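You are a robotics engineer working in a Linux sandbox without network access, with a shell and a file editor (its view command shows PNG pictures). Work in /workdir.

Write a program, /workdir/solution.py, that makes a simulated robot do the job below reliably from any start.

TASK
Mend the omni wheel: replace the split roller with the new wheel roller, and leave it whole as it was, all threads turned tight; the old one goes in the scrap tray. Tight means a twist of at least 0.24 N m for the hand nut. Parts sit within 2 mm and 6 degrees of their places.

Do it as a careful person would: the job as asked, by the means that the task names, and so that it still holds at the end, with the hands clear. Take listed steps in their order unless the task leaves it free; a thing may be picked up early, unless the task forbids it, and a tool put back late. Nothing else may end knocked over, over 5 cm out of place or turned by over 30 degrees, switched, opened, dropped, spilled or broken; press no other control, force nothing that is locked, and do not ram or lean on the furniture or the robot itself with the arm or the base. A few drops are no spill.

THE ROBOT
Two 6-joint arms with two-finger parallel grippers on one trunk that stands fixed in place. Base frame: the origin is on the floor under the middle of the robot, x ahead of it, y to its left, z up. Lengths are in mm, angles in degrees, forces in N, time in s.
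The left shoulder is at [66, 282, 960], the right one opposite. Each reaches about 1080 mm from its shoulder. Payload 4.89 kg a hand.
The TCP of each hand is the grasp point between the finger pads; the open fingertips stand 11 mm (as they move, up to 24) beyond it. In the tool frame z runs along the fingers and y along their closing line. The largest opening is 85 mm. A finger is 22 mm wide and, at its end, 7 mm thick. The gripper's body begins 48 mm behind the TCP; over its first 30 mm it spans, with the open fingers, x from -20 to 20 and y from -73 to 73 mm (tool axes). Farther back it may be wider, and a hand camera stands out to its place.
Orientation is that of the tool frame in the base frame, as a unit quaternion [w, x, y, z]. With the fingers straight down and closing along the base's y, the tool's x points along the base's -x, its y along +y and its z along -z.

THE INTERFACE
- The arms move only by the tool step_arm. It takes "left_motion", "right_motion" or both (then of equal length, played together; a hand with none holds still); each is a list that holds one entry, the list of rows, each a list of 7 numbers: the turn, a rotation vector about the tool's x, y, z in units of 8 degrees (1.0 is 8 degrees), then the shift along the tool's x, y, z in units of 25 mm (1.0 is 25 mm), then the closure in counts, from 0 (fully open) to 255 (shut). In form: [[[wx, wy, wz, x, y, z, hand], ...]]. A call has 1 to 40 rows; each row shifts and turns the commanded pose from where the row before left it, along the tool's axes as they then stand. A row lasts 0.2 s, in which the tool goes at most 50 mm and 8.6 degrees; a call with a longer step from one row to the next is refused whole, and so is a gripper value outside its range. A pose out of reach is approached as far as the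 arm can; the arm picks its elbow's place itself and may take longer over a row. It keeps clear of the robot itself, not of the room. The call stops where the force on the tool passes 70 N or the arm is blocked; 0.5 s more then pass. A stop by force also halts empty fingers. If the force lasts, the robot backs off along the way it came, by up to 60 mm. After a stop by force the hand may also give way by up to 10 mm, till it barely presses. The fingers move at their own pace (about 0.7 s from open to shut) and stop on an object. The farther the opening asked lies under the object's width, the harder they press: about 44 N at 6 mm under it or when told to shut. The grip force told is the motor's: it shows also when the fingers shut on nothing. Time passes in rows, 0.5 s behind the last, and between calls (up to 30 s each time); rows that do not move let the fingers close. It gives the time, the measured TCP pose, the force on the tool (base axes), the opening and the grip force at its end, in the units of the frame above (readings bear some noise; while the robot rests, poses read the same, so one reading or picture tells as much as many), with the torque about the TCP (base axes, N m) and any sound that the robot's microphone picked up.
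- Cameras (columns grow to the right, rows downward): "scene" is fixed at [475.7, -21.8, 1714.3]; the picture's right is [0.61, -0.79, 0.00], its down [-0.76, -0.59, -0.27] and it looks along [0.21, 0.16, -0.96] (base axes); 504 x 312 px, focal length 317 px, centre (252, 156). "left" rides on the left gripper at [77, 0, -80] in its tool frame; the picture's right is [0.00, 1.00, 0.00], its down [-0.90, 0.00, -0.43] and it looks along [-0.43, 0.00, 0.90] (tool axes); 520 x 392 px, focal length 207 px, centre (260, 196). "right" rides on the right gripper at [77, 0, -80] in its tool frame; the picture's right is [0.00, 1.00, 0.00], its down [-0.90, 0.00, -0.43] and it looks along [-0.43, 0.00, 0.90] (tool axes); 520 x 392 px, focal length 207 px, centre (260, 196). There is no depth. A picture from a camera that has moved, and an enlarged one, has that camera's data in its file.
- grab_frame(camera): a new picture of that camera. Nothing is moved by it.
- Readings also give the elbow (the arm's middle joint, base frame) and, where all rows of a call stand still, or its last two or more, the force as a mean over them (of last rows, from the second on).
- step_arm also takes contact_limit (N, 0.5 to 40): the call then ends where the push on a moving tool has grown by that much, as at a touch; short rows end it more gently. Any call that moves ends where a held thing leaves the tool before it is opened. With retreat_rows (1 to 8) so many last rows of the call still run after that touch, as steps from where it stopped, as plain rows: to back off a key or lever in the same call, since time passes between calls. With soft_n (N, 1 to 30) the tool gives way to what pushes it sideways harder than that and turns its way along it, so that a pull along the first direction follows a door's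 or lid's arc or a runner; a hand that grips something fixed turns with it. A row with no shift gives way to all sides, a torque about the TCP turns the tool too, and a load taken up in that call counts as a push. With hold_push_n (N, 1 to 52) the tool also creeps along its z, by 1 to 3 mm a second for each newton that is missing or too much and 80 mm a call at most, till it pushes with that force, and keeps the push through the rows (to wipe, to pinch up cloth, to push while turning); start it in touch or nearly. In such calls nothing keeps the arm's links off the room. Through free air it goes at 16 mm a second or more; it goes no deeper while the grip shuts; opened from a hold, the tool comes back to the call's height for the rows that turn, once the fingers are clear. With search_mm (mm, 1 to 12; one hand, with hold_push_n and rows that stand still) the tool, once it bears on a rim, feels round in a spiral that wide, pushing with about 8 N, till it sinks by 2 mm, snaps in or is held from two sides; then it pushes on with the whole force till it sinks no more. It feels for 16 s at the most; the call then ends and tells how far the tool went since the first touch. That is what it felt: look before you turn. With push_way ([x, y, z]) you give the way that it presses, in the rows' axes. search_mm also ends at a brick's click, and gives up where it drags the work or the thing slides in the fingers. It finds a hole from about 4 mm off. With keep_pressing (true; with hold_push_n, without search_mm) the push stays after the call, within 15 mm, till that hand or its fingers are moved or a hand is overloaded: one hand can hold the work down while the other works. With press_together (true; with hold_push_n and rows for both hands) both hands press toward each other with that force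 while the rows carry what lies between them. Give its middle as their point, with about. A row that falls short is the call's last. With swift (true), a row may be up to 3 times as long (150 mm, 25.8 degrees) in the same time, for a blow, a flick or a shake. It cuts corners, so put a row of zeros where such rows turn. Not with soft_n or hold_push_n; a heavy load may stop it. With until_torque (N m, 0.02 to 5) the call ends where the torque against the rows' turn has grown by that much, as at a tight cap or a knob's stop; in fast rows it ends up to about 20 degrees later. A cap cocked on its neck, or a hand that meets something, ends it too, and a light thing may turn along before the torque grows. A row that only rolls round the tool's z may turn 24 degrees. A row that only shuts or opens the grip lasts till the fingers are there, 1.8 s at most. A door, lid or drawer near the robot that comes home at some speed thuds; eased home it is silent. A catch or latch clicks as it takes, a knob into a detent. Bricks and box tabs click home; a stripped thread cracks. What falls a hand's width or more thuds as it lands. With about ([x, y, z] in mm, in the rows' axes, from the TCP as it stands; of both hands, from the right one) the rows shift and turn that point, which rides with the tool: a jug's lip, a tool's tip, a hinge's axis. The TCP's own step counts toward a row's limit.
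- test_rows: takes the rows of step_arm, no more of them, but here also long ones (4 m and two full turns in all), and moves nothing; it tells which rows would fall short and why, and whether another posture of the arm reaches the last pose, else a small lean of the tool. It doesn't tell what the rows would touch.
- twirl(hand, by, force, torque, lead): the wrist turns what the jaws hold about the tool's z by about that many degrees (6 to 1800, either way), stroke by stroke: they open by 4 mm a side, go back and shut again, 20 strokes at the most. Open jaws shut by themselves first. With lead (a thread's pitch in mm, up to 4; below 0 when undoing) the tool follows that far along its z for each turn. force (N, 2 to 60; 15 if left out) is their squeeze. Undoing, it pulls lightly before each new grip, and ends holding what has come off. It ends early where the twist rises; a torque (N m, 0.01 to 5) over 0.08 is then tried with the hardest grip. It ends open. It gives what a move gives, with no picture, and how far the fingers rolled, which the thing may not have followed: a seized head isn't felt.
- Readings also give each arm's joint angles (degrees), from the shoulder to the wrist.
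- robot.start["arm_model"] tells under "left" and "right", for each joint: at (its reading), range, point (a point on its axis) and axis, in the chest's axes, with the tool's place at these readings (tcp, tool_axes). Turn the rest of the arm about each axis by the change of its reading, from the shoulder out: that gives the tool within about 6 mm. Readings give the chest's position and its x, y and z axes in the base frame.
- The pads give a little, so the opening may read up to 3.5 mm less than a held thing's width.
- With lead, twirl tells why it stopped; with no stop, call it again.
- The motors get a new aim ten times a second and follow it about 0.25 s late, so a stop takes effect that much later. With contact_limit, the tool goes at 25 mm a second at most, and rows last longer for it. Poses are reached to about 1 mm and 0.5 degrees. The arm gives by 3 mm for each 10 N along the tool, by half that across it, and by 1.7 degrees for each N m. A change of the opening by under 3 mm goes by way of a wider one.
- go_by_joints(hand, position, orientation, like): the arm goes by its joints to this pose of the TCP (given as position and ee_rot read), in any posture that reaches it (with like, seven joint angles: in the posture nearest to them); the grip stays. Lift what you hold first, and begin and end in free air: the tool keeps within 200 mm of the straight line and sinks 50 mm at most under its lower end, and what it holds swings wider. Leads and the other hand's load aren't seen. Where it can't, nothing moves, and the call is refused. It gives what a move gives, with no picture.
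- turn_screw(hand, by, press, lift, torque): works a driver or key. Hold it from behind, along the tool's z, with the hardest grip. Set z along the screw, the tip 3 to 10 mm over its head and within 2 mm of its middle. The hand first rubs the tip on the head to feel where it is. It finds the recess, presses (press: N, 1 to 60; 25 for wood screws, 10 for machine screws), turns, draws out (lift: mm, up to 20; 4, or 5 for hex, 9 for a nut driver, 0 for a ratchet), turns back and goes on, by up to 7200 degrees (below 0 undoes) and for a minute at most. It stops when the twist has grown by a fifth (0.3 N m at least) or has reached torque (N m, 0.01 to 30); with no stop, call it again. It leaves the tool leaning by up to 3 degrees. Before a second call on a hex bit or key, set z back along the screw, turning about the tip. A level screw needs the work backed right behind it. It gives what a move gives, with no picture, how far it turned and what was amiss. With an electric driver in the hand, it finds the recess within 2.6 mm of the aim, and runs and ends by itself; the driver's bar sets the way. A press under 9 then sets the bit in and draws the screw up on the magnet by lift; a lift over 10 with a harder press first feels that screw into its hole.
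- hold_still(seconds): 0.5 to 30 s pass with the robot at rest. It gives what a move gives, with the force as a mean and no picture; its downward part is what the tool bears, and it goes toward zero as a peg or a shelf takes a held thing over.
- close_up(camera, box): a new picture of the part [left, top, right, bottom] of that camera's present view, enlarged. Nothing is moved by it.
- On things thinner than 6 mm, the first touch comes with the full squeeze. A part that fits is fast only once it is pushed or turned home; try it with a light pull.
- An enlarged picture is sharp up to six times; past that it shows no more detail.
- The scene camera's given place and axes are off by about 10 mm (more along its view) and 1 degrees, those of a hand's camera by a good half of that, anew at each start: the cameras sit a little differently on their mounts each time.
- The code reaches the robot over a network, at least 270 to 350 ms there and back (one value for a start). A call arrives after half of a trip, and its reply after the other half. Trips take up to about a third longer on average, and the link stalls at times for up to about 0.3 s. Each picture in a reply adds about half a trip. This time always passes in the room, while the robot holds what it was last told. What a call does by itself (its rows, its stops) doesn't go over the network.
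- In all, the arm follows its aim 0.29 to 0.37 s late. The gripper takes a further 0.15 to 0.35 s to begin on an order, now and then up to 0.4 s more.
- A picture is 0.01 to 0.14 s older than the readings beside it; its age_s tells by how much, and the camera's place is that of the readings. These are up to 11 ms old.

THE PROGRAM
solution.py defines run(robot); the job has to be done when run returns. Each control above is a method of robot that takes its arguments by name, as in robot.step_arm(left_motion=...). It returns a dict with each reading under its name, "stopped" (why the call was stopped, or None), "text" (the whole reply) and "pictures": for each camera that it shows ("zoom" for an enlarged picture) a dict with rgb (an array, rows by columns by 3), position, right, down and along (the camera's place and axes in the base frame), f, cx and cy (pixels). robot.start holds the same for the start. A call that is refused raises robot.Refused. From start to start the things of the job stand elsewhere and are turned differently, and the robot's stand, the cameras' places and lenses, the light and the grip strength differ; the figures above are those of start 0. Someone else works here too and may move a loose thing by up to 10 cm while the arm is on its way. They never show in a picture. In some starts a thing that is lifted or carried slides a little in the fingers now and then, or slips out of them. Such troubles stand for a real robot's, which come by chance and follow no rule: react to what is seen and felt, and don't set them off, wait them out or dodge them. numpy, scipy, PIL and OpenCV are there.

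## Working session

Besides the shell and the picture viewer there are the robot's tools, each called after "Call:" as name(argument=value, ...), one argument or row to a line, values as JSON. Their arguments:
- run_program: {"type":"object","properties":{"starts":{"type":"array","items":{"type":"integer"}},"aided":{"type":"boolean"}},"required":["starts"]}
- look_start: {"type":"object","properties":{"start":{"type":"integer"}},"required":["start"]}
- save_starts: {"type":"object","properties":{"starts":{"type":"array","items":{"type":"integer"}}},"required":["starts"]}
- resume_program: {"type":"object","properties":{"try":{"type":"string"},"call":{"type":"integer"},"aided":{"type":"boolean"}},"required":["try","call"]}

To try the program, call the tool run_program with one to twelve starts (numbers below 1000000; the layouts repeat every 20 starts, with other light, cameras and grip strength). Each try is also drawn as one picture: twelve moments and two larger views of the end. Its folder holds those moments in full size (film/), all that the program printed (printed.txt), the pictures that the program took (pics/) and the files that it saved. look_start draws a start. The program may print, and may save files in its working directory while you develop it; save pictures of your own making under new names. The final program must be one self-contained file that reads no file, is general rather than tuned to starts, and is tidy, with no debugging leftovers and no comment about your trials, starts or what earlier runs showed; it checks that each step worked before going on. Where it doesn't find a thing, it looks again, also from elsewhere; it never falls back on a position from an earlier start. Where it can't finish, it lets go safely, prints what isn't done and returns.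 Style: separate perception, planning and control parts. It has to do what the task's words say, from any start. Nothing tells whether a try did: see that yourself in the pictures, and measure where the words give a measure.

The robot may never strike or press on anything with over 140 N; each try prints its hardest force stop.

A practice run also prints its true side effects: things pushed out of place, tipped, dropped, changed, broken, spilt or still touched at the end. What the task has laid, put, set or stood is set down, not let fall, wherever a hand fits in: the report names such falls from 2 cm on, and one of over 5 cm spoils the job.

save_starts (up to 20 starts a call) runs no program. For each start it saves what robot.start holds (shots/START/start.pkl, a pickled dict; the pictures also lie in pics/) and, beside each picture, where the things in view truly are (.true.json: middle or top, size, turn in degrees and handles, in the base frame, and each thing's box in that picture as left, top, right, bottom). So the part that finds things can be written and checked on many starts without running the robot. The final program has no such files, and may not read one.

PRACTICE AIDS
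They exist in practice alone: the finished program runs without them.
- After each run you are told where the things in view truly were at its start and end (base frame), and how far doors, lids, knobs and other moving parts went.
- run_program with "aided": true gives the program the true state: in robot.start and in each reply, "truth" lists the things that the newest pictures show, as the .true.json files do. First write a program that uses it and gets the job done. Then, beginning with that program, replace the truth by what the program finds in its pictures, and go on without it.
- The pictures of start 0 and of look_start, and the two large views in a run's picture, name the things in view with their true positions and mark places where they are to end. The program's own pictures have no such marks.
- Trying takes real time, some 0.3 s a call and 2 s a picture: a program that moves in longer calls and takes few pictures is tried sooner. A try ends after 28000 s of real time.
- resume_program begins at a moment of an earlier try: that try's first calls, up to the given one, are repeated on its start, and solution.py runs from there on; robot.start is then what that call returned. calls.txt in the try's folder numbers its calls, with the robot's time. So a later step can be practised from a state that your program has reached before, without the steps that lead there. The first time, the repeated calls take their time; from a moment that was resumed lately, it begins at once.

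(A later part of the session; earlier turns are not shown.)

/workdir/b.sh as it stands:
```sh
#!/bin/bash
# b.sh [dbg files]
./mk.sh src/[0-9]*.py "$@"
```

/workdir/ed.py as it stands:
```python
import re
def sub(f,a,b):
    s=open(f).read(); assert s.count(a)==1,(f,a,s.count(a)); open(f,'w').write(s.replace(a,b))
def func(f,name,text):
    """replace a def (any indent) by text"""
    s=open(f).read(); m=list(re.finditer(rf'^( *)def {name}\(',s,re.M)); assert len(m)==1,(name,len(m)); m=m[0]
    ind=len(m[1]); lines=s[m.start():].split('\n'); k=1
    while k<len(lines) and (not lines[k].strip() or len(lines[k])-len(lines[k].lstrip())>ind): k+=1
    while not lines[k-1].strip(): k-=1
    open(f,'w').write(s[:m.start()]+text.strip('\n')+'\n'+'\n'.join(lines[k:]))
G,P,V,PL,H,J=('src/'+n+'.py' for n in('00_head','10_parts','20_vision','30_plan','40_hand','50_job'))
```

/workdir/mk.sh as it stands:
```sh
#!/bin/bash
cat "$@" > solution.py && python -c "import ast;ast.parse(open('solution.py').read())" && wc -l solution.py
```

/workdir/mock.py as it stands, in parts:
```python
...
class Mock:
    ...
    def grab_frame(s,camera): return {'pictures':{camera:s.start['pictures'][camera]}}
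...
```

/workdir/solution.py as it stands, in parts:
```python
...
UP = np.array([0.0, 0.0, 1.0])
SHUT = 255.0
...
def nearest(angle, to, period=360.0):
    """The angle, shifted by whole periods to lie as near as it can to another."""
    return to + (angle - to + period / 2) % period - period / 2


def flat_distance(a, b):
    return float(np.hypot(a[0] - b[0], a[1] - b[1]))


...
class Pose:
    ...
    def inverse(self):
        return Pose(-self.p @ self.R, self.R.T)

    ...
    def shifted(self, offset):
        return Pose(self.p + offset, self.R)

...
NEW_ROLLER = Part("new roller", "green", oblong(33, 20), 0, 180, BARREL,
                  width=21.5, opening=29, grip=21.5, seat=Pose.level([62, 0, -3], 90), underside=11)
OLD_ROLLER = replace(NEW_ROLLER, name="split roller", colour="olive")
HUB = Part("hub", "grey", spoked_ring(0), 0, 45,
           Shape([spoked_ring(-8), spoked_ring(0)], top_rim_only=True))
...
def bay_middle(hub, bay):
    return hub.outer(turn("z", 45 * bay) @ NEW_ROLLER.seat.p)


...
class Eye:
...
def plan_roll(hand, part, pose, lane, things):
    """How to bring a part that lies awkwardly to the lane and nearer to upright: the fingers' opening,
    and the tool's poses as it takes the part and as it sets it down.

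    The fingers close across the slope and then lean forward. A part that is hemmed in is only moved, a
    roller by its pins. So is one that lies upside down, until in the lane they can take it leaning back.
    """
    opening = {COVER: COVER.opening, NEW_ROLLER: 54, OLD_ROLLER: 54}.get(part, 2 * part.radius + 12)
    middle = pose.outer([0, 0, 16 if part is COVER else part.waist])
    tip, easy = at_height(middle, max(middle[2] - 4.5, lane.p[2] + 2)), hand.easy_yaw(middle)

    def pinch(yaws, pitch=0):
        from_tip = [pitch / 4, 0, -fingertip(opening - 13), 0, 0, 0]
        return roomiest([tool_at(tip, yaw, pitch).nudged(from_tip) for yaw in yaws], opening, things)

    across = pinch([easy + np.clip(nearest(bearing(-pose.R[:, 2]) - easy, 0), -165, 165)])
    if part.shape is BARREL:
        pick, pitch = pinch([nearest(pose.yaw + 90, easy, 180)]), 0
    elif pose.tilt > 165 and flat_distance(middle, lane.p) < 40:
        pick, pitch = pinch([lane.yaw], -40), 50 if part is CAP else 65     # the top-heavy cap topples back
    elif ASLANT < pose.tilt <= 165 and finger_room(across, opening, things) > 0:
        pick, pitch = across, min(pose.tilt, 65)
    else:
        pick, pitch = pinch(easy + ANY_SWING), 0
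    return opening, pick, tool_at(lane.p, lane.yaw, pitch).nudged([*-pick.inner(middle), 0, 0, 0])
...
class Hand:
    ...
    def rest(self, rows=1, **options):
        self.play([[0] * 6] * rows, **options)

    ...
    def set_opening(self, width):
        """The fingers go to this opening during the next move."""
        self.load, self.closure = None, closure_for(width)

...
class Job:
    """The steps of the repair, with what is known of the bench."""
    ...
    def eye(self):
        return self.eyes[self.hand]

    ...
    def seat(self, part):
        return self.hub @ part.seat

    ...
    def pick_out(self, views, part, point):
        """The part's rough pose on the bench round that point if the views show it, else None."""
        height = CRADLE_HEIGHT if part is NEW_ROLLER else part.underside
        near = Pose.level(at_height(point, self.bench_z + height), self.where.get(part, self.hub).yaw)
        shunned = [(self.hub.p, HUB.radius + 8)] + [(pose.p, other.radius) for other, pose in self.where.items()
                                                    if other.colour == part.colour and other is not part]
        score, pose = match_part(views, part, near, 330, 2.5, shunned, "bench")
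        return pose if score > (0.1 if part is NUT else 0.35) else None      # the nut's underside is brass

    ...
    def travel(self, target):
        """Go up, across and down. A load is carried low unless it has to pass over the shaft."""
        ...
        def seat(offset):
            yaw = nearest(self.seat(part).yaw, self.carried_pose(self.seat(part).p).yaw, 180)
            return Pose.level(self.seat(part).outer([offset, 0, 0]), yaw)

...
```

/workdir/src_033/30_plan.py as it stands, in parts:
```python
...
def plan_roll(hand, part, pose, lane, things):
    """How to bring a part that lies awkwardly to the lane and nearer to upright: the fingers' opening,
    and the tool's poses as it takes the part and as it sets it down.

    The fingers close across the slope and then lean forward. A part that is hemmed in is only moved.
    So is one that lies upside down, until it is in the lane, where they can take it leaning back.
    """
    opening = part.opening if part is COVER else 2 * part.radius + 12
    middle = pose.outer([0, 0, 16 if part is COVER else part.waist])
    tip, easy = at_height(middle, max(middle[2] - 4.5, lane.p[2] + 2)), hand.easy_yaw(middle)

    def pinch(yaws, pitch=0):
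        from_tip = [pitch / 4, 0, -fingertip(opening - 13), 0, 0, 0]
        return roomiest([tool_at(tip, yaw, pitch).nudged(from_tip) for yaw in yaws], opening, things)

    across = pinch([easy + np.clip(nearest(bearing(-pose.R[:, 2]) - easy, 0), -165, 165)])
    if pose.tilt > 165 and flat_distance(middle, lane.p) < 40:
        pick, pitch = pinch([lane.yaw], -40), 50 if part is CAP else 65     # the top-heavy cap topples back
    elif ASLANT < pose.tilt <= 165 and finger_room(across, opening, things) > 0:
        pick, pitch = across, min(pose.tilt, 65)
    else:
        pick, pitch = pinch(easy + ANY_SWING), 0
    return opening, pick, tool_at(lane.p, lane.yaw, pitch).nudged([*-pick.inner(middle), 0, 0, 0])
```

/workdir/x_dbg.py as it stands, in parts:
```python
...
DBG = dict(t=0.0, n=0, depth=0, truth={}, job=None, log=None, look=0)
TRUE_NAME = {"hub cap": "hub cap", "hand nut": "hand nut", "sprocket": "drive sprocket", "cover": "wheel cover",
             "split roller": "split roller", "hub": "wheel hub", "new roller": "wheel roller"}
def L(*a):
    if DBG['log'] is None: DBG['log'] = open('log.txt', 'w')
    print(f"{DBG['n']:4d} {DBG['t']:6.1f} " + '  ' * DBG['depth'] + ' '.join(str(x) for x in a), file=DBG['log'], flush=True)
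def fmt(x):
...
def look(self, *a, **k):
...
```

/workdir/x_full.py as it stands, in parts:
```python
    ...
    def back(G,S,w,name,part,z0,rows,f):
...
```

View /workdir/v/a.png

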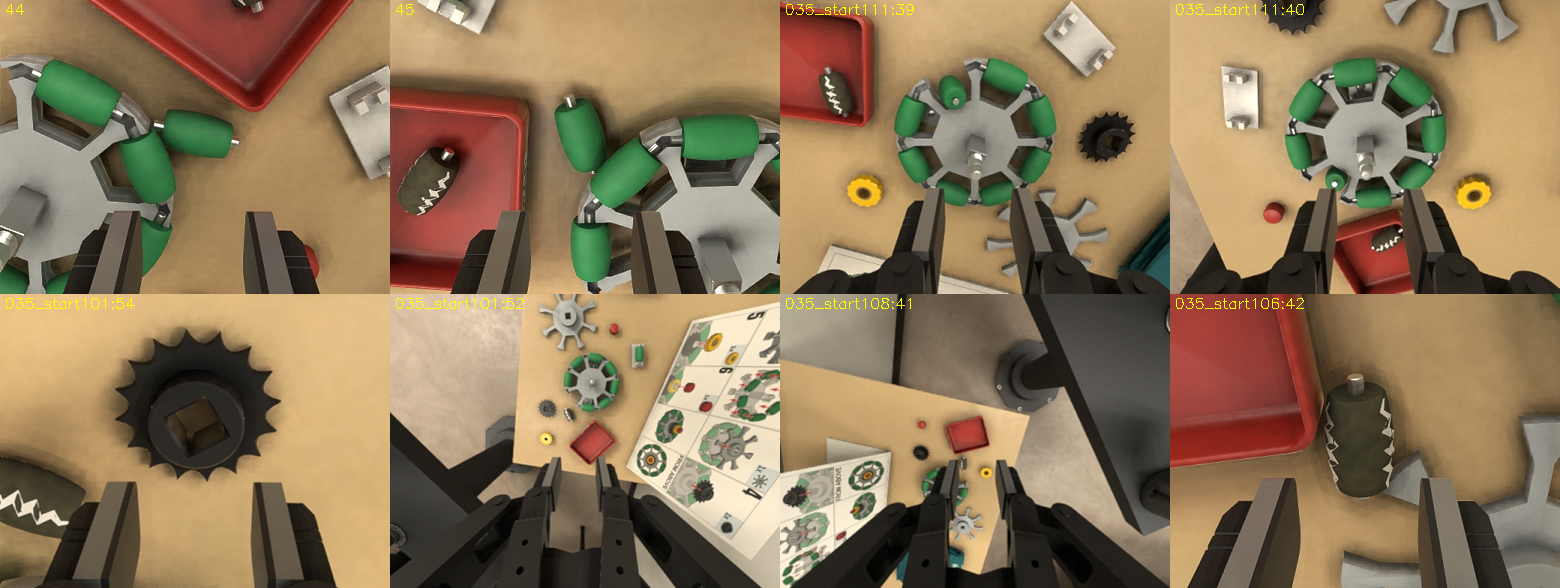

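```bash
cd /workdir && cat > e14.py <<'EOF'
from ed import *
sub(J, '''        shunned = [(self.hub.p, HUB.radius + 8)] + [(pose.p, other.radius) for other, pose in self.where.items()
                                                    if other.colour == part.colour and other is not part]
''', '''        alike = [other for other in self.where
                 if other is not part and other.colour in (part.colour, {"olive": "black"}.get(part.colour))]
        shunned = [(self.hub.p, HUB.radius + 8)] + [(self.where[other].p, other.radius) for other in alike]
''')
sub(PL, '''        pick, pitch = pinch([nearest(pose.yaw + 90, easy, 180)]), 0
''', '''        pick, pitch = pinch([nearest(pose.yaw + swing, easy, 180) for swing in (90, 0)]), 0
''')
sub(PL, '''    The fingers close across the slope and then lean forward. A part that is hemmed in is only moved, a
    roller by its pins. So is one that lies upside down, until in the lane they can take it leaning back.
''', '''    The fingers close across the slope and then lean forward. A part that is hemmed in is only moved.
    So is one that lies upside down, until it is in the lane, where they can take it leaning back.
''')
EOF
python e14.py
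cat > x_drop5.py <<'EOF'

# ---- practice only: let each part slip at the end of its carry back to the wheel, twice, then leave it to the program
_count = {}
_bring = Job.bring
def bring(self, part, target, clear):
    hand = self.hand
    if flat_distance(target.p, self.seat(part).p) < 5 and part is not OLD_ROLLER:
        _count[part] = _count.get(part, 0) + 1
        if _count[part] <= 2:
            self.travel((target @ self.held.inverse()).shifted(clear * UP))
            L('DROP', part.name, fmt(hand.pose))
            load = hand.load
            hand.set_opening(hand.width + 3.5); hand.rest(4)
            hand.load, hand.closure = load, SHUT
            hand.rest(); hand.rest(2)
    return _bring(self, part, target, clear)
Job.bring = bring
_empty = Job.empty_hands
def empty_hands(self, part):
    _empty(self, part)
    for i in range(2):
        (self.robot.grab_frame(camera='scene') if i else self.eye.look())
        t = min((t for t in DBG['truth'] if t['name'] == TRUE_NAME[part.name] and (part is not NEW_ROLLER or all(np.linalg.norm(t['centre'] - bay_middle(self.hub, b)) > 4 for b in range(1, 8)))), key=lambda t: 0, default=None)
        if t: break
    print('LAND', part.name, t and ('off', round(flat_distance(t['centre'], self.seat(part).p)), 'z', t['centre'][2], 'tilt', t.get('tilt')), 'call', DBG['n'])
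Job.empty_hands = empty_hands
EOF
./b.sh x_dbg.py x_drop5.py && python -c "import ast;ast.parse(open('solution.py').read())" && echo ok
```

```text
1699 solution.py
ok
```

Call:
run_program(
  starts=[112,113,114,115,116,117,118,119],
  aided=true,
)

```text
start 112: the program ran to its end; ended at 1247 s after 558 calls; force stops 0; side effects: none; picture: runs/036_start112/film.png
truly, at the start (base frame, mm): wheel roller middle [536.0, 76.0, 764.0], turned -45.0 degrees; wheel roller middle [580.0, 58.0, 764.0], turned 0.0 degrees; wheel roller middle [624.0, 76.0, 764.0], turned 45.0 degrees; wheel roller middle [642.0, 120.0, 764.0], turned 90.0 degrees; wheel roller middle [624.0, 164.0, 764.0], turned 135.0 degrees; wheel roller middle [580.0, 182.0, 764.0], turned 180.0 degrees; wheel roller middle [536.0, 164.0, 764.0], turned -135.0 degrees; wheel roller middle [645.0, 227.0, 757.0], turned -142.0 degrees; wheel cover middle [580.0, 120.0, 776.0], turned -135.0 degrees; drive sprocket middle [580.0, 120.0, 793.0], turned -135.0 degrees; hand nut middle [580.0, 120.0, 808.0], turned -135.0 degrees; hub cap middle [580.0, 120.0, 824.0], turned -135.0 degrees; split roller middle [518.0, 120.0, 764.0], turned -90.0 degrees; omni scrap top [467.0, -34.0, 744.0], turned -145.0 degrees; scrap tray middle [467.0, -34.0, 753.0], turned -145.0 degrees; wheel leaflet middle [804.0, -76.0, 873.0], turned -141.0 degrees
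truly, at the end (base frame, mm): wheel roller middle [536.0, 76.0, 764.0], turned -44.0 degrees; wheel roller middle [580.0, 58.0, 764.0], turned 1.0 degrees; wheel roller middle [624.0, 77.0, 764.0], turned 46.0 degrees; wheel roller middle [641.0, 121.0, 764.0], turned 91.0 degrees; wheel roller middle [623.0, 164.0, 764.0], turned 136.0 degrees; wheel roller middle [579.0, 182.0, 764.0], turned -179.0 degrees; wheel roller middle [536.0, 164.0, 764.0], turned -135.0 degrees; wheel roller middle [518.0, 120.0, 764.0], turned 91.0 degrees; wheel cover middle [580.0, 120.0, 776.0], turned -135.0 degrees; drive sprocket middle [580.0, 120.0, 793.0], turned -135.0 degrees; hand nut middle [580.0, 120.0, 808.0], turned 6.0 degrees; hub cap middle [580.0, 120.0, 824.0], turned 150.0 degrees; split roller middle [465.0, -29.0, 755.0], turned -54.0 degrees; omni scrap top [466.0, -34.0, 744.0], turned -145.0 degrees
done: find the wheel, the new roller and the tray
done: take off the hub cap
done: take off the hand nut
done: take off the sprocket
done: take off the cover
done: put the split roller in the scrap tray
the new roller is not in the fingers; looking for it
LAND new roller ('off', 1, 'z', 768.0, 'tilt', 11) call 203
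the new roller is not in the fingers; looking for it
LAND new roller ('off', 1, 'z', 771.0, 'tilt', 31) call 219
something is in the way of the new roller; looking for it
LAND new roller ('off', 2, 'z', 770.0, 'tilt', 30) call 227
done: fit the new roller
the cover is not in the fingers; looking for it
LAND cover ('off', 0, 'z', 776.0, 'tilt', 0) call 279
the cover is not in the fingers; looking for it
LAND cover ('off', 0, 'z', 776.0, 'tilt', 0) call 294
done: put back the cover
the sprocket is not in the fingers; looking for it
LAND sprocket ('off', 0, 'z', 793.0, 'tilt', 0) call 327
the sprocket is not in the fingers; looking for it
LAND sprocket ('off', 0, 'z', 793.0, 'tilt', 0) call 342
done: put back the sprocket
the hand nut is not in the fingers; looking for it
LAND hand nut ('off', 1, 'z', 818.0, 'tilt', 0) call 373
the hand nut is not in the fingers; looking for it
LAND hand nut ('off', 0, 'z', 818.0, 'tilt', 0) call 392
done: screw the hand nut tight
the hub cap is not in the fingers; looking for it
LAND hub cap ('off', 0, 'z', 825.0, 'tilt', 0) call 496
the hub cap is not in the fingers; looking for it
LAND hub cap ('off', 0, 'z', 825.0, 'tilt', 0) call 521
done: push on the hub cap
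done: check the wheel and the tray
sim time 1246.3 calls 558 looks 99

start 113: the program ran to its end; ended at 631 s after 268 calls; force stops 0; side effects: none; picture: runs/036_start113/film.png
truly, at the start (base frame, mm): wheel roller middle [483.0, -325.0, 764.0], turned -90.0 degrees; wheel roller middle [501.0, -369.0, 764.0], turned -45.0 degrees; wheel roller middle [545.0, -387.0, 764.0], turned 0.0 degrees; wheel roller middle [589.0, -369.0, 764.0], turned 45.0 degrees; wheel roller middle [607.0, -325.0, 764.0], turned 90.0 degrees; wheel roller middle [589.0, -281.0, 764.0], turned 135.0 degrees; wheel roller middle [545.0, -263.0, 764.0], turned -180.0 degrees; wheel roller middle [711.0, -401.0, 757.0], turned -143.0 degrees; wheel cover middle [545.0, -325.0, 776.0], turned -180.0 degrees; drive sprocket middle [545.0, -325.0, 793.0], turned -180.0 degrees; hand nut middle [545.0, -325.0, 808.0], turned -180.0 degrees; hub cap middle [545.0, -325.0, 824.0], turned -180.0 degrees; split roller middle [501.0, -281.0, 764.0], turned -135.0 degrees; omni scrap top [384.0, -285.0, 744.0], turned 150.0 degrees; wheel leaflet middle [502.0, -671.0, 873.0], turned 178.0 degrees; wheel hub middle [545.0, -325.0, 789.0], turned -180.0 degrees
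truly, at the end (base frame, mm): wheel roller middle [483.0, -327.0, 764.0], turned -88.0 degrees; wheel roller middle [503.0, -371.0, 764.0], turned -43.0 degrees; wheel roller middle [548.0, -387.0, 764.0], turned 2.0 degrees; wheel roller middle [590.0, -367.0, 764.0], turned 47.0 degrees; wheel roller middle [607.0, -323.0, 764.0], turned 92.0 degrees; wheel roller middle [587.0, -280.0, 764.0], turned 137.0 degrees; wheel roller middle [543.0, -263.0, 764.0], turned -178.0 degrees; wheel roller middle [500.0, -282.0, 764.0], turned -133.0 degrees; wheel cover middle [545.0, -325.0, 800.0], turned -178.0 degrees; drive sprocket middle [665.0, -273.0, 748.0], turned -172.0 degrees; hand nut middle [613.0, -436.0, 747.0], turned -91.0 degrees; hub cap middle [606.0, -208.0, 747.0], turned 76.0 degrees; split roller middle [381.0, -284.0, 755.0], turned -123.0 degrees; omni scrap top [384.0, -285.0, 744.0], turned 150.0 degrees; wheel hub middle [545.0, -325.0, 789.0], turned -178.0 degrees; scrap tray middle [384.0, -285.0, 753.0], turned 150.0 degrees
done: find the wheel, the new roller and the tray
done: take off the hub cap
done: take off the hand nut
done: take off the sprocket
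done: take off the cover
done: put the split roller in the scrap tray
the new roller is not in the fingers; looking for it
LAND new roller ('off', 0, 'z', 768.0, 'tilt', 17) call 208
the new roller is not in the fingers; looking for it
LAND new roller ('off', 0, 'z', 768.0, 'tilt', 8) call 223
done: fit the new roller
the cover is not in the fingers; looking for it
LAND cover ('off', 0, 'z', 800.0, 'tilt', 4) call 263
stopped because the wheel is not on its stand as it was
not done: put back the cover; put back the sprocket; screw the hand nut tight; push on the hub cap; check the wheel and the tray
sim time 631.1 calls 268 looks 54

start 114: the program ran to its end; ended at 1214 s after 524 calls; force stops 0; side effects: none; picture: runs/036_start114/film.png
truly, at the start (base frame, mm): wheel roller middle [677.0, 6.0, 764.0], turned -45.0 degrees; wheel roller middle [721.0, -13.0, 764.0], turned 0.0 degrees; wheel roller middle [765.0, 6.0, 764.0], turned 45.0 degrees; wheel roller middle [783.0, 49.0, 764.0], turned 90.0 degrees; wheel roller middle [765.0, 93.0, 764.0], turned 135.0 degrees; wheel roller middle [721.0, 111.0, 764.0], turned 180.0 degrees; wheel roller middle [677.0, 93.0, 764.0], turned -135.0 degrees; wheel roller middle [814.0, 194.0, 757.0], turned -134.0 degrees; wheel cover middle [721.0, 49.0, 776.0], turned -135.0 degrees; drive sprocket middle [721.0, 49.0, 793.0], turned -135.0 degrees; hand nut middle [721.0, 49.0, 808.0], turned -135.0 degrees; hub cap middle [721.0, 49.0, 824.0], turned -135.0 degrees; split roller middle [659.0, 49.0, 764.0], turned -90.0 degrees; omni scrap top [530.0, -10.0, 744.0], turned -125.0 degrees; scrap tray middle [530.0, -10.0, 753.0], turned -125.0 degrees; wheel leaflet middle [892.0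, -154.0, 873.0], turned -132.0 degrees
truly, at the end (base frame, mm): wheel roller middle [677.0, 6.0, 764.0], turned -45.0 degrees; wheel roller middle [721.0, -13.0, 764.0], turned 0.0 degrees; wheel roller middle [764.0, 5.0, 764.0], turned 45.0 degrees; wheel roller middle [783.0, 49.0, 764.0], turned 90.0 degrees; wheel roller middle [765.0, 94.0, 764.0], turned 135.0 degrees; wheel roller middle [721.0, 111.0, 764.0], turned 180.0 degrees; wheel roller middle [677.0, 94.0, 764.0], turned -135.0 degrees; wheel roller middle [659.0, 50.0, 764.0], turned 90.0 degrees; wheel cover middle [721.0, 50.0, 776.0], turned -135.0 degrees; drive sprocket middle [721.0, 50.0, 793.0], turned -135.0 degrees; hand nut middle [721.0, 50.0, 808.0], turned 3.0 degrees; hub cap middle [721.0, 50.0, 824.0], turned 132.0 degrees; split roller middle [519.0, -5.0, 755.0], turned -30.0 degrees; omni scrap top [530.0, -10.0, 744.0], turned -125.0 degrees
done: find the wheel, the new roller and the tray
done: take off the hub cap
done: take off the hand nut
done: take off the sprocket
done: take off the cover
done: put the split roller in the scrap tray
the new roller is not in the fingers; looking for it
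LAND new roller ('off', 1, 'z', 770.0, 'tilt', 21) call 199
the new roller is not in the fingers; looking for it
LAND new roller ('off', 0, 'z', 770.0, 'tilt', 21) call 214
done: fit the new roller
the cover is not in the fingers; looking for it
LAND cover ('off', 0, 'z', 776.0, 'tilt', 0) call 253
the cover is not in the fingers; looking for it
LAND cover ('off', 0, 'z', 776.0, 'tilt', 0) call 269
done: put back the cover
the sprocket is not in the fingers; looking for it
LAND sprocket ('off', 0, 'z', 793.0, 'tilt', 0) call 298
the sprocket is not in the fingers; looking for it
LAND sprocket ('off', 0, 'z', 793.0, 'tilt', 0) call 315
done: put back the sprocket
the hand nut is not in the fingers; looking for it
LAND hand nut ('off', 0, 'z', 818.0, 'tilt', 0) call 344
the hand nut is not in the fingers; looking for it
LAND hand nut ('off', 0, 'z', 818.0, 'tilt', 0) call 363
done: screw the hand nut tight
the hub cap is not in the fingers; looking for it
LAND hub cap ('off', 1, 'z', 825.0, 'tilt', 0) call 465
the hub cap is not in the fingers; looking for it
LAND hub cap ('off', 1, 'z', 825.0, 'tilt', 0) call 488
done: push on the hub cap
done: check the wheel and the tray
sim time 1213.9 calls 524 looks 92

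start 115: the program ran to its end; ended at 652 s after 278 calls; force stops 0; side effects: none; picture: runs/036_start115/film.png
truly, at the start (base frame, mm): wheel roller middle [571.0, 41.0, 764.0], turned -45.0 degrees; wheel roller middle [615.0, 23.0, 764.0], turned 0.0 degrees; wheel roller middle [659.0, 41.0, 764.0], turned 45.0 degrees; wheel roller middle [677.0, 85.0, 764.0], turned 90.0 degrees; wheel roller middle [659.0, 129.0, 764.0], turned 135.0 degrees; wheel roller middle [615.0, 147.0, 764.0], turned 180.0 degrees; wheel roller middle [571.0, 129.0, 764.0], turned -135.0 degrees; wheel roller middle [549.0, 193.0, 757.0], turned -148.0 degrees; wheel cover middle [615.0, 85.0, 776.0], turned -135.0 degrees; drive sprocket middle [615.0, 85.0, 793.0], turned -135.0 degrees; hand nut middle [615.0, 85.0, 808.0], turned -135.0 degrees; hub cap middle [615.0, 85.0, 824.0], turned -135.0 degrees; split roller middle [553.0, 85.0, 764.0], turned -90.0 degrees; omni scrap top [528.0, -64.0, 744.0], turned -154.0 degrees; scrap tray middle [528.0, -64.0, 753.0], turned -154.0 degrees; folded t-shirt middle [857.0, 323.0, 771.0], turned -134.0 degrees
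truly, at the end (base frame, mm): wheel roller middle [570.0, 42.0, 764.0], turned -47.0 degrees; wheel roller middle [613.0, 23.0, 764.0], turned -2.0 degrees; wheel roller middle [658.0, 39.0, 764.0], turned 43.0 degrees; wheel roller middle [677.0, 83.0, 764.0], turned 88.0 degrees; wheel roller middle [661.0, 128.0, 764.0], turned 133.0 degrees; wheel roller middle [617.0, 147.0, 764.0], turned 178.0 degrees; wheel roller middle [573.0, 130.0, 764.0], turned -137.0 degrees; wheel roller middle [553.0, 88.0, 759.0], turned 87.0 degrees; wheel cover middle [776.0, 121.0, 749.0], turned -126.0 degrees; drive sprocket middle [667.0, 205.0, 748.0], turned -121.0 degrees; hand nut middle [475.0, 69.0, 747.0], turned -41.0 degrees; hub cap middle [411.0, 26.0, 747.0], turned -53.0 degrees; split roller middle [527.0, -62.0, 755.0], turned -66.0 degrees; omni scrap top [528.0, -64.0, 744.0], turned -154.0 degrees; roller cradle middle [549.0, 193.0, 749.0], turned -148.0 degrees
done: find the wheel, the new roller and the tray
done: take off the hub cap
done: take off the hand nut
done: take off the sprocket
done: take off the cover
done: put the split roller in the scrap tray
the new roller is not in the fingers; looking for it
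LAND new roller ('off', 1, 'z', 770.0, 'tilt', 16) call 208
the new roller is not in the fingers; looking for it
LAND new roller ('off', 1, 'z', 770.0, 'tilt', 28) call 223
the new roller doesn't sit right; looking for it
LAND new roller ('off', 3, 'z', 769.0, 'tilt', 34) call 249
something is in the way of the new roller; looking for it
LAND new roller ('off', 1, 'z', 759.0, 'tilt', 56) call 257
the new roller is not in the wheel; looking for it
LAND new roller ('off', 1, 'z', 759.0, 'tilt', 56) call 269
stopped because the new roller keeps getting away
not done: fit the new roller; put back the cover; put back the sprocket; screw the hand nut tight; push on the hub cap; check the wheel and the tray
sim time 652.1 calls 278 looks 62

start 116: the program ran to its end; ended at 641 s after 275 calls; force stops 0; side effects: none; picture: runs/036_start116/film.png
truly, at the start (base frame, mm): wheel roller middle [536.0, 6.0, 764.0], turned -45.0 degrees; wheel roller middle [580.0, -13.0, 764.0], turned 0.0 degrees; wheel roller middle [624.0, 6.0, 764.0], turned 45.0 degrees; wheel roller middle [642.0, 49.0, 764.0], turned 90.0 degrees; wheel roller middle [624.0, 93.0, 764.0], turned 135.0 degrees; wheel roller middle [580.0, 111.0, 764.0], turned 180.0 degrees; wheel roller middle [536.0, 93.0, 764.0], turned -135.0 degrees; wheel roller middle [619.0, 244.0, 757.0], turned -115.0 degrees; wheel cover middle [580.0, 49.0, 776.0], turned -135.0 degrees; drive sprocket middle [580.0, 49.0, 793.0], turned -135.0 degrees; hand nut middle [580.0, 49.0, 808.0], turned -135.0 degrees; hub cap middle [580.0, 49.0, 824.0], turned -135.0 degrees; split roller middle [518.0, 49.0, 764.0], turned -90.0 degrees; omni scrap top [505.0, -107.0, 744.0], turned 111.0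 degrees; wheel leaflet middle [817.0, -156.0, 873.0], turned -131.0 degrees; scrap tray middle [505.0, -107.0, 753.0], turned 111.0 degrees
truly, at the end (base frame, mm): wheel roller middle [537.0, 4.0, 764.0], turned -43.0 degrees; wheel roller middle [582.0, -13.0, 764.0], turned 2.0 degrees; wheel roller middle [625.0, 7.0, 764.0], turned 47.0 degrees; wheel roller middle [642.0, 52.0, 764.0], turned 92.0 degrees; wheel roller middle [622.0, 95.0, 764.0], turned 137.0 degrees; wheel roller middle [578.0, 111.0, 764.0], turned -178.0 degrees; wheel roller middle [535.0, 92.0, 764.0], turned -133.0 degrees; wheel roller middle [518.0, 48.0, 764.0], turned 91.0 degrees; wheel cover middle [579.0, 50.0, 800.0], turned -133.0 degrees; drive sprocket middle [648.0, -61.0, 748.0], turned -139.0 degrees; hand nut middle [553.0, 178.0, 747.0], turned -27.0 degrees; hub cap middle [448.0, 9.0, 747.0], turned -67.0 degrees; split roller middle [503.0, -105.0, 755.0], turned 18.0 degrees; omni scrap top [505.0, -106.0, 744.0], turned 111.0 degrees; roller cradle middle [620.0, 244.0, 749.0], turned -115.0 degrees
done: find the wheel, the new roller and the tray
done: take off the hub cap
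done: take off the hand nut
done: take off the sprocket
done: take off the cover
done: put the split roller in the scrap tray
the new roller is not in the fingers; looking for it
LAND new roller ('off', 1, 'z', 764.0, 'tilt', 15) call 205
the new roller is not in the fingers; looking for it
LAND new roller ('off', 1, 'z', 764.0, 'tilt', 15) call 222
done: fit the new roller
the cover is not in the fingers; looking for it
LAND cover ('off', 0, 'z', 776.0, 'tilt', 0) call 253
the cover is not in the fingers; looking for it
LAND cover ('off', 1, 'z', 800.0, 'tilt', 5) call 270
stopped because the wheel is not on its stand as it was
not done: put back the cover; put back the sprocket; screw the hand nut tight; push on the hub cap; check the wheel and the tray
sim time 641.2 calls 275 looks 55

start 117: the program ran to its end; ended at 1116 s after 429 calls; force stops 0; side effects: none; picture: runs/036_start117/film.png
truly, at the start (base frame, mm): wheel roller middle [536.0, 6.0, 764.0], turned -45.0 degrees; wheel roller middle [580.0, -13.0, 764.0], turned 0.0 degrees; wheel roller middle [624.0, 6.0, 764.0], turned 45.0 degrees; wheel roller middle [642.0, 49.0, 764.0], turned 90.0 degrees; wheel roller middle [624.0, 93.0, 764.0], turned 135.0 degrees; wheel roller middle [580.0, 111.0, 764.0], turned 180.0 degrees; wheel roller middle [536.0, 93.0, 764.0], turned -135.0 degrees; wheel roller middle [750.0, 116.0, 757.0], turned -107.0 degrees; wheel cover middle [580.0, 49.0, 776.0], turned -135.0 degrees; drive sprocket middle [580.0, 49.0, 793.0], turned -135.0 degrees; hand nut middle [580.0, 49.0, 808.0], turned -135.0 degrees; hub cap middle [580.0, 49.0, 824.0], turned -135.0 degrees; split roller middle [518.0, 49.0, 764.0], turned -90.0 degrees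; omni scrap top [506.0, -100.0, 744.0], turned -103.0 degrees; wheel leaflet middle [830.0, -168.0, 873.0], turned -129.0 degrees; folded t-shirt middle [821.0, 287.0, 771.0], turned -134.0 degrees
truly, at the end (base frame, mm): wheel roller middle [537.0, 4.0, 764.0], turned -43.0 degrees; wheel roller middle [581.0, -12.0, 764.0], turned 1.0 degrees; wheel roller middle [625.0, 7.0, 764.0], turned 47.0 degrees; wheel roller middle [642.0, 51.0, 764.0], turned 92.0 degrees; wheel roller middle [622.0, 95.0, 764.0], turned 137.0 degrees; wheel roller middle [578.0, 112.0, 764.0], turned -179.0 degrees; wheel roller middle [535.0, 92.0, 764.0], turned -133.0 degrees; wheel roller middle [518.0, 51.0, 760.0], turned 98.0 degrees; wheel cover middle [619.0, 209.0, 749.0], turned -117.0 degrees; drive sprocket middle [707.0, 22.0, 748.0], turned -131.0 degrees; hand nut middle [636.0, -71.0, 747.0], turned -45.0 degrees; hub cap middle [444.0, 18.0, 747.0], turned -6.0 degrees; split roller middle [500.0, -99.0, 755.0], turned -18.0 degrees; omni scrap top [506.0, -100.0, 744.0], turned -103.0 degrees
done: find the wheel, the new roller and the tray
the hub cap is not in the fingers; looking for it
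LAND hub cap ('off', 121, 'z', 751.0, 'tilt', 90) call 55
done: take off the hub cap
done: take off the hand nut
done: take off the sprocket
done: take off the cover
done: put the split roller in the scrap tray
the new roller is not in the fingers; looking for it
LAND new roller ('off', 1, 'z', 770.0, 'tilt', 20) call 295
the new roller is not in the fingers; looking for it
LAND new roller ('off', 1, 'z', 770.0, 'tilt', 17) call 310
the new roller doesn't sit right; looking for it
LAND new roller ('off', 3, 'z', 760.0, 'tilt', 61) call 336
the new roller doesn't lie so that it can be taken; looking for it
LAND new roller ('off', 3, 'z', 760.0, 'tilt', 61) call 378
the new roller doesn't lie so that it can be taken; looking for it
LAND new roller ('off', 3, 'z', 760.0, 'tilt', 61) call 420
stopped because the new roller keeps getting away
not done: fit the new roller; put back the cover; put back the sprocket; screw the hand nut tight; push on the hub cap; check the wheel and the tray
sim time 1115.9 calls 429 looks 125

start 118: the program ran to its end; ended at 1238 s after 568 calls; force stops 0; side effects: none; picture: runs/036_start118/film.png
truly, at the start (base frame, mm): wheel roller middle [642.0, -30.0, 764.0], turned -45.0 degrees; wheel roller middle [686.0, -48.0, 764.0], turned 0.0 degrees; wheel roller middle [730.0, -30.0, 764.0], turned 45.0 degrees; wheel roller middle [748.0, 14.0, 764.0], turned 90.0 degrees; wheel roller middle [730.0, 58.0, 764.0], turned 135.0 degrees; wheel roller middle [686.0, 76.0, 764.0], turned 180.0 degrees; wheel roller middle [642.0, 58.0, 764.0], turned -135.0 degrees; wheel roller middle [729.0, 191.0, 757.0], turned -134.0 degrees; wheel cover middle [686.0, 14.0, 776.0], turned -135.0 degrees; drive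 sprocket middle [686.0, 14.0, 793.0], turned -135.0 degrees; hand nut middle [686.0, 14.0, 808.0], turned -135.0 degrees; hub cap middle [686.0, 14.0, 824.0], turned -135.0 degrees; split roller middle [624.0, 14.0, 764.0], turned -90.0 degrees; omni scrap top [626.0, -137.0, 744.0], turned -33.0 degrees; roller cradle middle [729.0, 190.0, 749.0], turned -134.0 degrees; scrap tray middle [626.0, -137.0, 753.0], turned -33.0 degrees
truly, at the end (base frame, mm): wheel roller middle [642.0, -30.0, 764.0], turned -45.0 degrees; wheel roller middle [685.0, -48.0, 764.0], turned 0.0 degrees; wheel roller middle [729.0, -30.0, 764.0], turned 45.0 degrees; wheel roller middle [747.0, 14.0, 764.0], turned 90.0 degrees; wheel roller middle [729.0, 58.0, 764.0], turned 135.0 degrees; wheel roller middle [685.0, 76.0, 764.0], turned -180.0 degrees; wheel roller middle [642.0, 58.0, 764.0], turned -134.0 degrees; wheel roller middle [624.0, 14.0, 764.0], turned 90.0 degrees; wheel cover middle [686.0, 14.0, 776.0], turned -135.0 degrees; drive sprocket middle [686.0, 14.0, 793.0], turned -135.0 degrees; hand nut middle [686.0, 14.0, 808.0], turned 0.0 degrees; hub cap middle [686.0, 14.0, 824.0], turned 126.0 degrees; split roller middle [612.0, -128.0, 755.0], turned 54.0 degrees; omni scrap top [625.0, -136.0, 744.0], turned -33.0 degrees
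done: find the wheel, the new roller and the tray
done: take off the hub cap
done: take off the hand nut
done: take off the sprocket
done: take off the cover
done: put the split roller in the scrap tray
the new roller is not in the fingers; looking for it
LAND new roller ('off', 1, 'z', 770.0, 'tilt', 20) call 205
the new roller is not in the fingers; looking for it
LAND new roller ('off', 2, 'z', 770.0, 'tilt', 20) call 222
done: fit the new roller
the cover is not in the fingers; looking for it
LAND cover ('off', 0, 'z', 776.0, 'tilt', 0) call 256
the cover is not in the fingers; looking for it
LAND cover ('off', 0, 'z', 776.0, 'tilt', 0) call 271
done: put back the cover
the sprocket is not in the fingers; looking for it
LAND sprocket ('off', 1, 'z', 793.0, 'tilt', 0) call 304
the sprocket is not in the fingers; looking for it
LAND sprocket ('off', 1, 'z', 793.0, 'tilt', 0) call 319
done: put back the sprocket
the hand nut is not in the fingers; looking for it
LAND hand nut ('off', 1, 'z', 818.0, 'tilt', 0) call 350
the hand nut is not in the fingers; looking for it
LAND hand nut ('off', 1, 'z', 818.0, 'tilt', 0) call 369
done: screw the hand nut tight
the hub cap is not in the fingers; looking for it
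LAND hub cap ('off', 122, 'z', 747.0, 'tilt', 0) call 471
the hub cap is not in the fingers; looking for it
LAND hub cap ('off', 0, 'z', 825.0, 'tilt', 0) call 504
the hub cap is not in the fingers; looking for it
LAND hub cap ('off', 0, 'z', 825.0, 'tilt', 0) call 531
done: push on the hub cap
done: check the wheel and the tray
sim time 1237.5 calls 568 looks 105

start 119: the program ran to its end; ended at 628 s after 268 calls; force stops 0; side effects: none; picture: runs/036_start119/film.png
truly, at the start (base frame, mm): wheel roller middle [501.0, 41.0, 764.0], turned -45.0 degrees; wheel roller middle [544.0, 23.0, 764.0], turned 0.0 degrees; wheel roller middle [588.0, 41.0, 764.0], turned 45.0 degrees; wheel roller middle [606.0, 85.0, 764.0], turned 90.0 degrees; wheel roller middle [588.0, 129.0, 764.0], turned 135.0 degrees; wheel roller middle [544.0, 147.0, 764.0], turned 180.0 degrees; wheel roller middle [501.0, 129.0, 764.0], turned -135.0 degrees; wheel roller middle [728.0, 144.0, 757.0], turned -145.0 degrees; wheel cover middle [544.0, 85.0, 776.0], turned -135.0 degrees; drive sprocket middle [544.0, 85.0, 793.0], turned -135.0 degrees; hand nut middle [544.0, 85.0, 808.0], turned -135.0 degrees; hub cap middle [544.0, 85.0, 824.0], turned -135.0 degrees; split roller middle [482.0, 85.0, 764.0], turned -90.0 degrees; omni scrap top [439.0, -29.0, 744.0], turned -116.0 degrees; scrap tray middle [439.0, -29.0, 753.0], turned -116.0 degrees; wheel hub middle [544.0, 85.0, 789.0], turned -135.0 degrees
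truly, at the end (base frame, mm): wheel roller middle [501.0, 40.0, 764.0], turned -44.0 degrees; wheel roller middle [545.0, 23.0, 764.0], turned 1.0 degrees; wheel roller middle [589.0, 41.0, 764.0], turned 46.0 degrees; wheel roller middle [606.0, 86.0, 764.0], turned 90.0 degrees; wheel roller middle [587.0, 130.0, 764.0], turned 136.0 degrees; wheel roller middle [543.0, 147.0, 764.0], turned -179.0 degrees; wheel roller middle [500.0, 128.0, 764.0], turned -134.0 degrees; wheel roller middle [483.0, 85.0, 764.0], turned 91.0 degrees; wheel cover middle [545.0, 85.0, 801.0], turned -134.0 degrees; drive sprocket middle [596.0, 205.0, 748.0], turned -120.0 degrees; hand nut middle [404.0, 102.0, 747.0], turned -41.0 degrees; hub cap middle [509.0, 210.0, 747.0], turned -31.0 degrees; split roller middle [432.0, -26.0, 755.0], turned -30.0 degrees; omni scrap top [439.0, -29.0, 744.0], turned -116.0 degrees
done: find the wheel, the new roller and the tray
done: take off the hub cap
done: take off the hand nut
done: take off the sprocket
done: take off the cover
done: put the split roller in the scrap tray
the new roller is not in the fingers; looking for it
LAND new roller ('off', 2, 'z', 768.0, 'tilt', 16) call 202
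the new roller is not in the fingers; looking for it
LAND new roller ('off', 2, 'z', 770.0, 'tilt', 17) call 218
done: fit the new roller
the cover is not in the fingers; looking for it
LAND cover ('off', 1, 'z', 801.0, 'tilt', 7) call 263
stopped because the wheel is not on its stand as it was
not done: put back the cover; put back the sprocket; screw the hand nut tight; push on the hub cap; check the wheel and the tray
sim time 627.6 calls 268 looks 56
```

```bash
cd /workdir
python lg.py 036_start115 205 258 0 | grep -v -E "obstacles|views_round|match_part|let_wheel|empty_h" | cut -c1-180 | head -60; grep -n "HELD" runs/036_start115/log.txt | tail -5 | cut -c1-170;  grep -n "HELD wheel roller" runs/036_start11[2346789]/log.txt | sed 's/@ view//; s/  */ /g; s/runs.036_//' | cut -c1-150
```

```text
206 493.2 !! fit_roller Mishap the new roller is not in the fingers
208 495.2 > find_in_wheel new roller
210 500.3 @ view 40 [615.37 84.68 771.7 ] 88 TRUE wheel hub [615.0, 85.0, 789.0] y-133.0 t0
210 500.3 < measure_part view40 new roller <[553.38 82.65 763.7 ] y-88.1 t0.0> 10 => <[553.34 81.51 763.7 ] y-87.8 t0.0>
210 500.3 < find_in_wheel => <[553.34 81.51 763.7 ] y-87.8 t0.0>
210 500.3 > find_in_wheel new roller
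212 502.6 @ view 41 [615.34 84.72 771.7 ] 88 TRUE wheel hub [615.0, 85.0, 789.0] y-133.0 t0
212 502.6 < measure_part view41 new roller <[553.22 82.48 763.7 ] y-88.1 t0.0> 10 => <[553.18 81.32 763.7 ] y-87.7 t0.0>
212 502.6 < find_in_wheel => <[553.18 81.32 763.7 ] y-87.7 t0.0>
212 502.6 > close_on new roller <[553.18 81.32 785.2 ] y92.3 t0.0>
218 518.9 > fit_roller new roller
219 520.5 DROP new roller <[552.9 82.6 812.4] y91.9 t0.5>
221 524.2 !! fit_roller Mishap the new roller is not in the fingers
223 526.0 > find_in_wheel new roller
225 531.1 @ view 43 [615.18 84.56 771.7 ] 88 TRUE wheel hub [615.0, 85.0, 789.0] y-133.0 t0
225 531.1 < measure_part view43 new roller <[553.43 82.91 763.7 ] y-88.1 t0.0> 10 => <[553.49 82.4 763.7 ] y-87.3 t0.0>
225 531.1 < find_in_wheel => <[553.49 82.4 763.7 ] y-87.3 t0.0>
225 531.1 > find_in_wheel new roller
227 533.4 @ view 44 [615.39 84.99 771.7 ] 88 TRUE wheel hub [615.0, 85.0, 789.0] y-133.0 t0
227 533.4 < measure_part view44 new roller <[553.46 82.79 763.7 ] y-88.1 t0.0> 10 => <[553.54 82.21 763.7 ] y-87.3 t0.0>
227 533.4 < find_in_wheel => <[553.54 82.21 763.7 ] y-87.3 t0.0>
227 533.4 > close_on new roller <[553.54 82.21 785.2 ] y92.7 t0.0>
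234 550.9 > fit_roller new roller
236 552.5 < measure_held view45 new roller <[552.35 82.61 791.5 ] y-88.3 t0.0> => <[552.03 76.38 788.66] y-87.4 t0.0>
238 555.2 < measure_held view46 new roller <[553.58 82.78 791.66] y-87.9 t0.0> => <[553.28 82.7 791.66] y-87.8 t0.0>
240 564.2 < lower => 3.36
243 570.2 > confirm new roller
245 573.6 > find_in_wheel new roller
247 578.6 @ view 48 [615.14 84.4 771.7 ] 88 TRUE wheel hub [615.0, 85.0, 789.0] y-137.0 t0
247 578.6 < measure_part view48 new roller <[553.38 86.67 763.7 ] y-91.9 t0.0> 10 => <[553.67 91.07 763.7 ] y-93.6 t0.0>
247 578.6 < find_in_wheel => <[553.67 91.07 763.7 ] y-93.6 t0.0>
247 578.6 !! confirm Mishap the new roller doesn't sit right
247 578.6 !! fit_roller Mishap the new roller doesn't sit right
249 580.7 > find_in_wheel new roller
251 582.8 @ view 50 [615.34 84.57 771.7 ] 88 TRUE wheel hub [615.0, 85.0, 789.0] y-137.0 t0
251 582.8 < measure_part view50 new roller <[553.21 86.85 763.7 ] y-91.9 t0.0> 10 => <[553.57 90.76 763.7 ] y-93.8 t0.0>
251 582.8 < find_in_wheel => <[553.57 90.76 763.7 ] y-93.8 t0.0>
251 582.8 > find_in_wheel new roller
253 585.0 @ view 51 [615.18 84.76 771.7 ] 88 TRUE wheel hub [615.0, 85.0, 789.0] y-137.0 t0
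253 585.0 < measure_part view51 new roller <[553.28 87.02 763.7 ] y-91.9 t0.0> 10 => <[553.54 90.88 763.7 ] y-93.6 t0.0>
253 585.0 < find_in_wheel => <[553.54 90.88 763.7 ] y-93.6 t0.0>
253 585.0 > close_on new roller <[553.54 90.88 785.2 ] y86.4 t0.0>
255 593.4 . l9 g169 {'contact_limit': 5} p=[553.9 91.3 790.6] y-93.7 F=[-0.1 -0.4 1.5] Tz=-0.03 w=28.7 STOP stopped in row 9 (left hand): the force on the tool changed by as much a
255 593.4 !! close_on Mishap something is in the way of the new roller
255 593.4 !! grasp Mishap something is in the way of the new roller
255 593.4 !! take Mishap something is in the way of the new roller
257 594.8 > find_in_wheel new roller
411: 187  449.0       @ view 35 [529.58 -63.26 739.7 ] 130 HELD split roller intool [-0.9 -0.  20.6] y-35.0 t23
416: 189  453.0       @ view 36 [527.08 -61.59 785.  ] 33.29 HELD split roller intool [-0.6 -0.4 21.1] y-66.0 t17
543: 236  552.5       @ view 45 [552.35  82.61 791.5 ] 33.29 HELD wheel roller intool [ 0.7  0.  14.3] y92.0 t26
546: 238  555.2       @ view 46 [553.58  82.78 791.66] 33.29 HELD wheel roller intool [ 0.3  0.4 14.3] y91.0 t26
549: 239  555.2     @ view 47 [590.44  84.01 766.7 ] 75 HELD wheel roller intool [ 0.3  0.4 14.3] y91.0 t26
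start112/log.txt:574: 241 568.6 48 [517.73 120. 792.6 ] 33.29 HELD wheel roller intool [ 1.8 -0.4 14.8] y90.0 t30
start112/log.txt:577: 243 571.3 49 [518.12 118.24 791.7 ] 33.29 HELD wheel roller intool [ 1.8 0.2 14.6] y91.0 t28
start112/log.txt:580: 244 571.3 50 [555.15 119.71 766.9 ] 75 HELD wheel roller intool [ 1.8 0.2 14.6] y91.0 t28
start112/log.txt:591: 249 586.1 51 [518.71 117.95 792.28] 33.29 HELD wheel roller intool [ 2.1 -0.4 14.2] y91.0 t29
start112/log.txt:594: 250 586.1 52 [554.86 119.58 766.9 ] 75 HELD wheel roller intool [ 2.1 -0.4 14.2] y91.0 t29
start112/log.txt:605: 255 601.1 53 [517.54 120.26 793. ] 33.29 HELD wheel roller intool [ 2. 0.3 14.9] y92.0 t29
start112/log.txt:608: 256 601.1 54 [554.7 119.74 766.9 ] 75 HELD wheel roller intool [ 2. 0.3 14.9] y92.0 t29
start113/log.txt:543: 236 558.4 45 [ 500. -282.65 792.3 ] 33.29 HELD wheel roller intool [-0.3 -0.3 17.2] y-133.0 t8
start113/log.txt:546: 238 561.2 46 [ 499.57 -282.09 791.91] 33.29 HELD wheel roller intool [-0.1 -0.3 17.8] y-133.0 t3
start113/log.txt:549: 239 561.2 47 [ 526.85 -307.57 766.9 ] 75 HELD wheel roller intool [-0.1 -0.3 17.8] y-133.0 t3
start113/log.txt:560: 244 576.0 48 [ 499.46 -282.4 791.96] 33.29 HELD wheel roller intool [ 0.2 -0.2 17.8] y-133.0 t2
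start113/log.txt:563: 245 576.0 49 [ 526.74 -307.01 766.9 ] 75 HELD wheel roller intool [ 0.2 -0.2 17.8] y-133.0 t2
start114/log.txt:534: 227 558.0 45 [659.05 46.9 791. ] 33.29 HELD wheel roller intool [-0.8 -0.3 14.8] y92.0 t20
start114/log.txt:537: 229 561.1 46 [658.53 46.93 792.21] 33.29 HELD wheel roller intool [-0.2 -0. 14.7] y92.0 t12
start114/log.txt:540: 230 561.1 47 [695.83 48.45 766.9 ] 75 HELD wheel roller intool [-0.2 -0. 14.7] y92.0 t12
start116/log.txt:545: 234 552.8 46 [517.97 48.13 792.3 ] 33.29 HELD wheel roller intool [-0.3 -0.2 20.9] y92.0 t17
start116/log.txt:548: 235 552.8 47 [555.07 48.67 766.8 ] 75 HELD wheel roller intool [-0.3 -0.2 20.9] y92.0 t17
start117/log.txt:828: 324 819.2 75 [517.99 48.06 792.5 ] 33.29 HELD wheel roller intool [-0.6 -0.5 14.5] y92.0 t18
start117/log.txt:831: 326 822.6 76 [518.36 47.84 791.14] 33.29 HELD wheel roller intool [-0.8 -0.8 14.1] y92.0 t18
start117/log.txt:834: 327 822.6 77 [554.8 48.74 766.8 ] 75 HELD wheel roller intool [-0.8 -0.8 14.1] y92.0 t18
start118/log.txt:543: 235 541.4 46 [624.46 12.48 792.2 ] 33.29 HELD wheel roller intool [-1.4 0.6 16. ] y93.0 t20
start118/log.txt:546: 237 544.4 47 [623.97 12.14 792.85] 33.29 HELD wheel roller intool [-0.3 0.1 16.1] y92.0 t12
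start118/log.txt:549: 238 544.4 48 [660.93 13.79 767.1 ] 75 HELD wheel roller intool [-1.3 0.1 16.4] y92.0 t12
start119/log.txt:537: 230 542.2 45 [481.45 83.45 792.8 ] 33.29 HELD wheel roller intool [-0.6 -0.2 15.6] y92.0 t16
start119/log.txt:540: 232 545.0 46 [483.09 84.27 791.07] 33.29 HELD wheel roller intool [-0.7 0.4 16.1] y92.0 t11
start119/log.txt:543: 233 545.0 47 [519.4 84.63 767.2 ] 75 HELD wheel roller intool [-0.7 0.4 16.1] y92.0 t11
start119/log.txt:554: 238 559.5 48 [481.76 82.7 791.06] 33.29 HELD wheel roller intool [-0.2 0.1 16. ] y91.0 t11
start119/log.txt:557: 239 559.5 49 [519.11 84.4 767.2 ] 75 HELD wheel roller intool [-0.2 0.1 16. ] y91.0 t11
start119/log.txt:568: 244 573.8 50 [482.33 83.53 792.46] 33.29 HELD wheel roller intool [-0.2 -0. 15.4] y92.0 t11
start119/log.txt:571: 245 573.8 51 [519.31 84.19 767.2 ] 75 HELD wheel roller intool [-0.2 -0. 15.4] y92.0 t11
```

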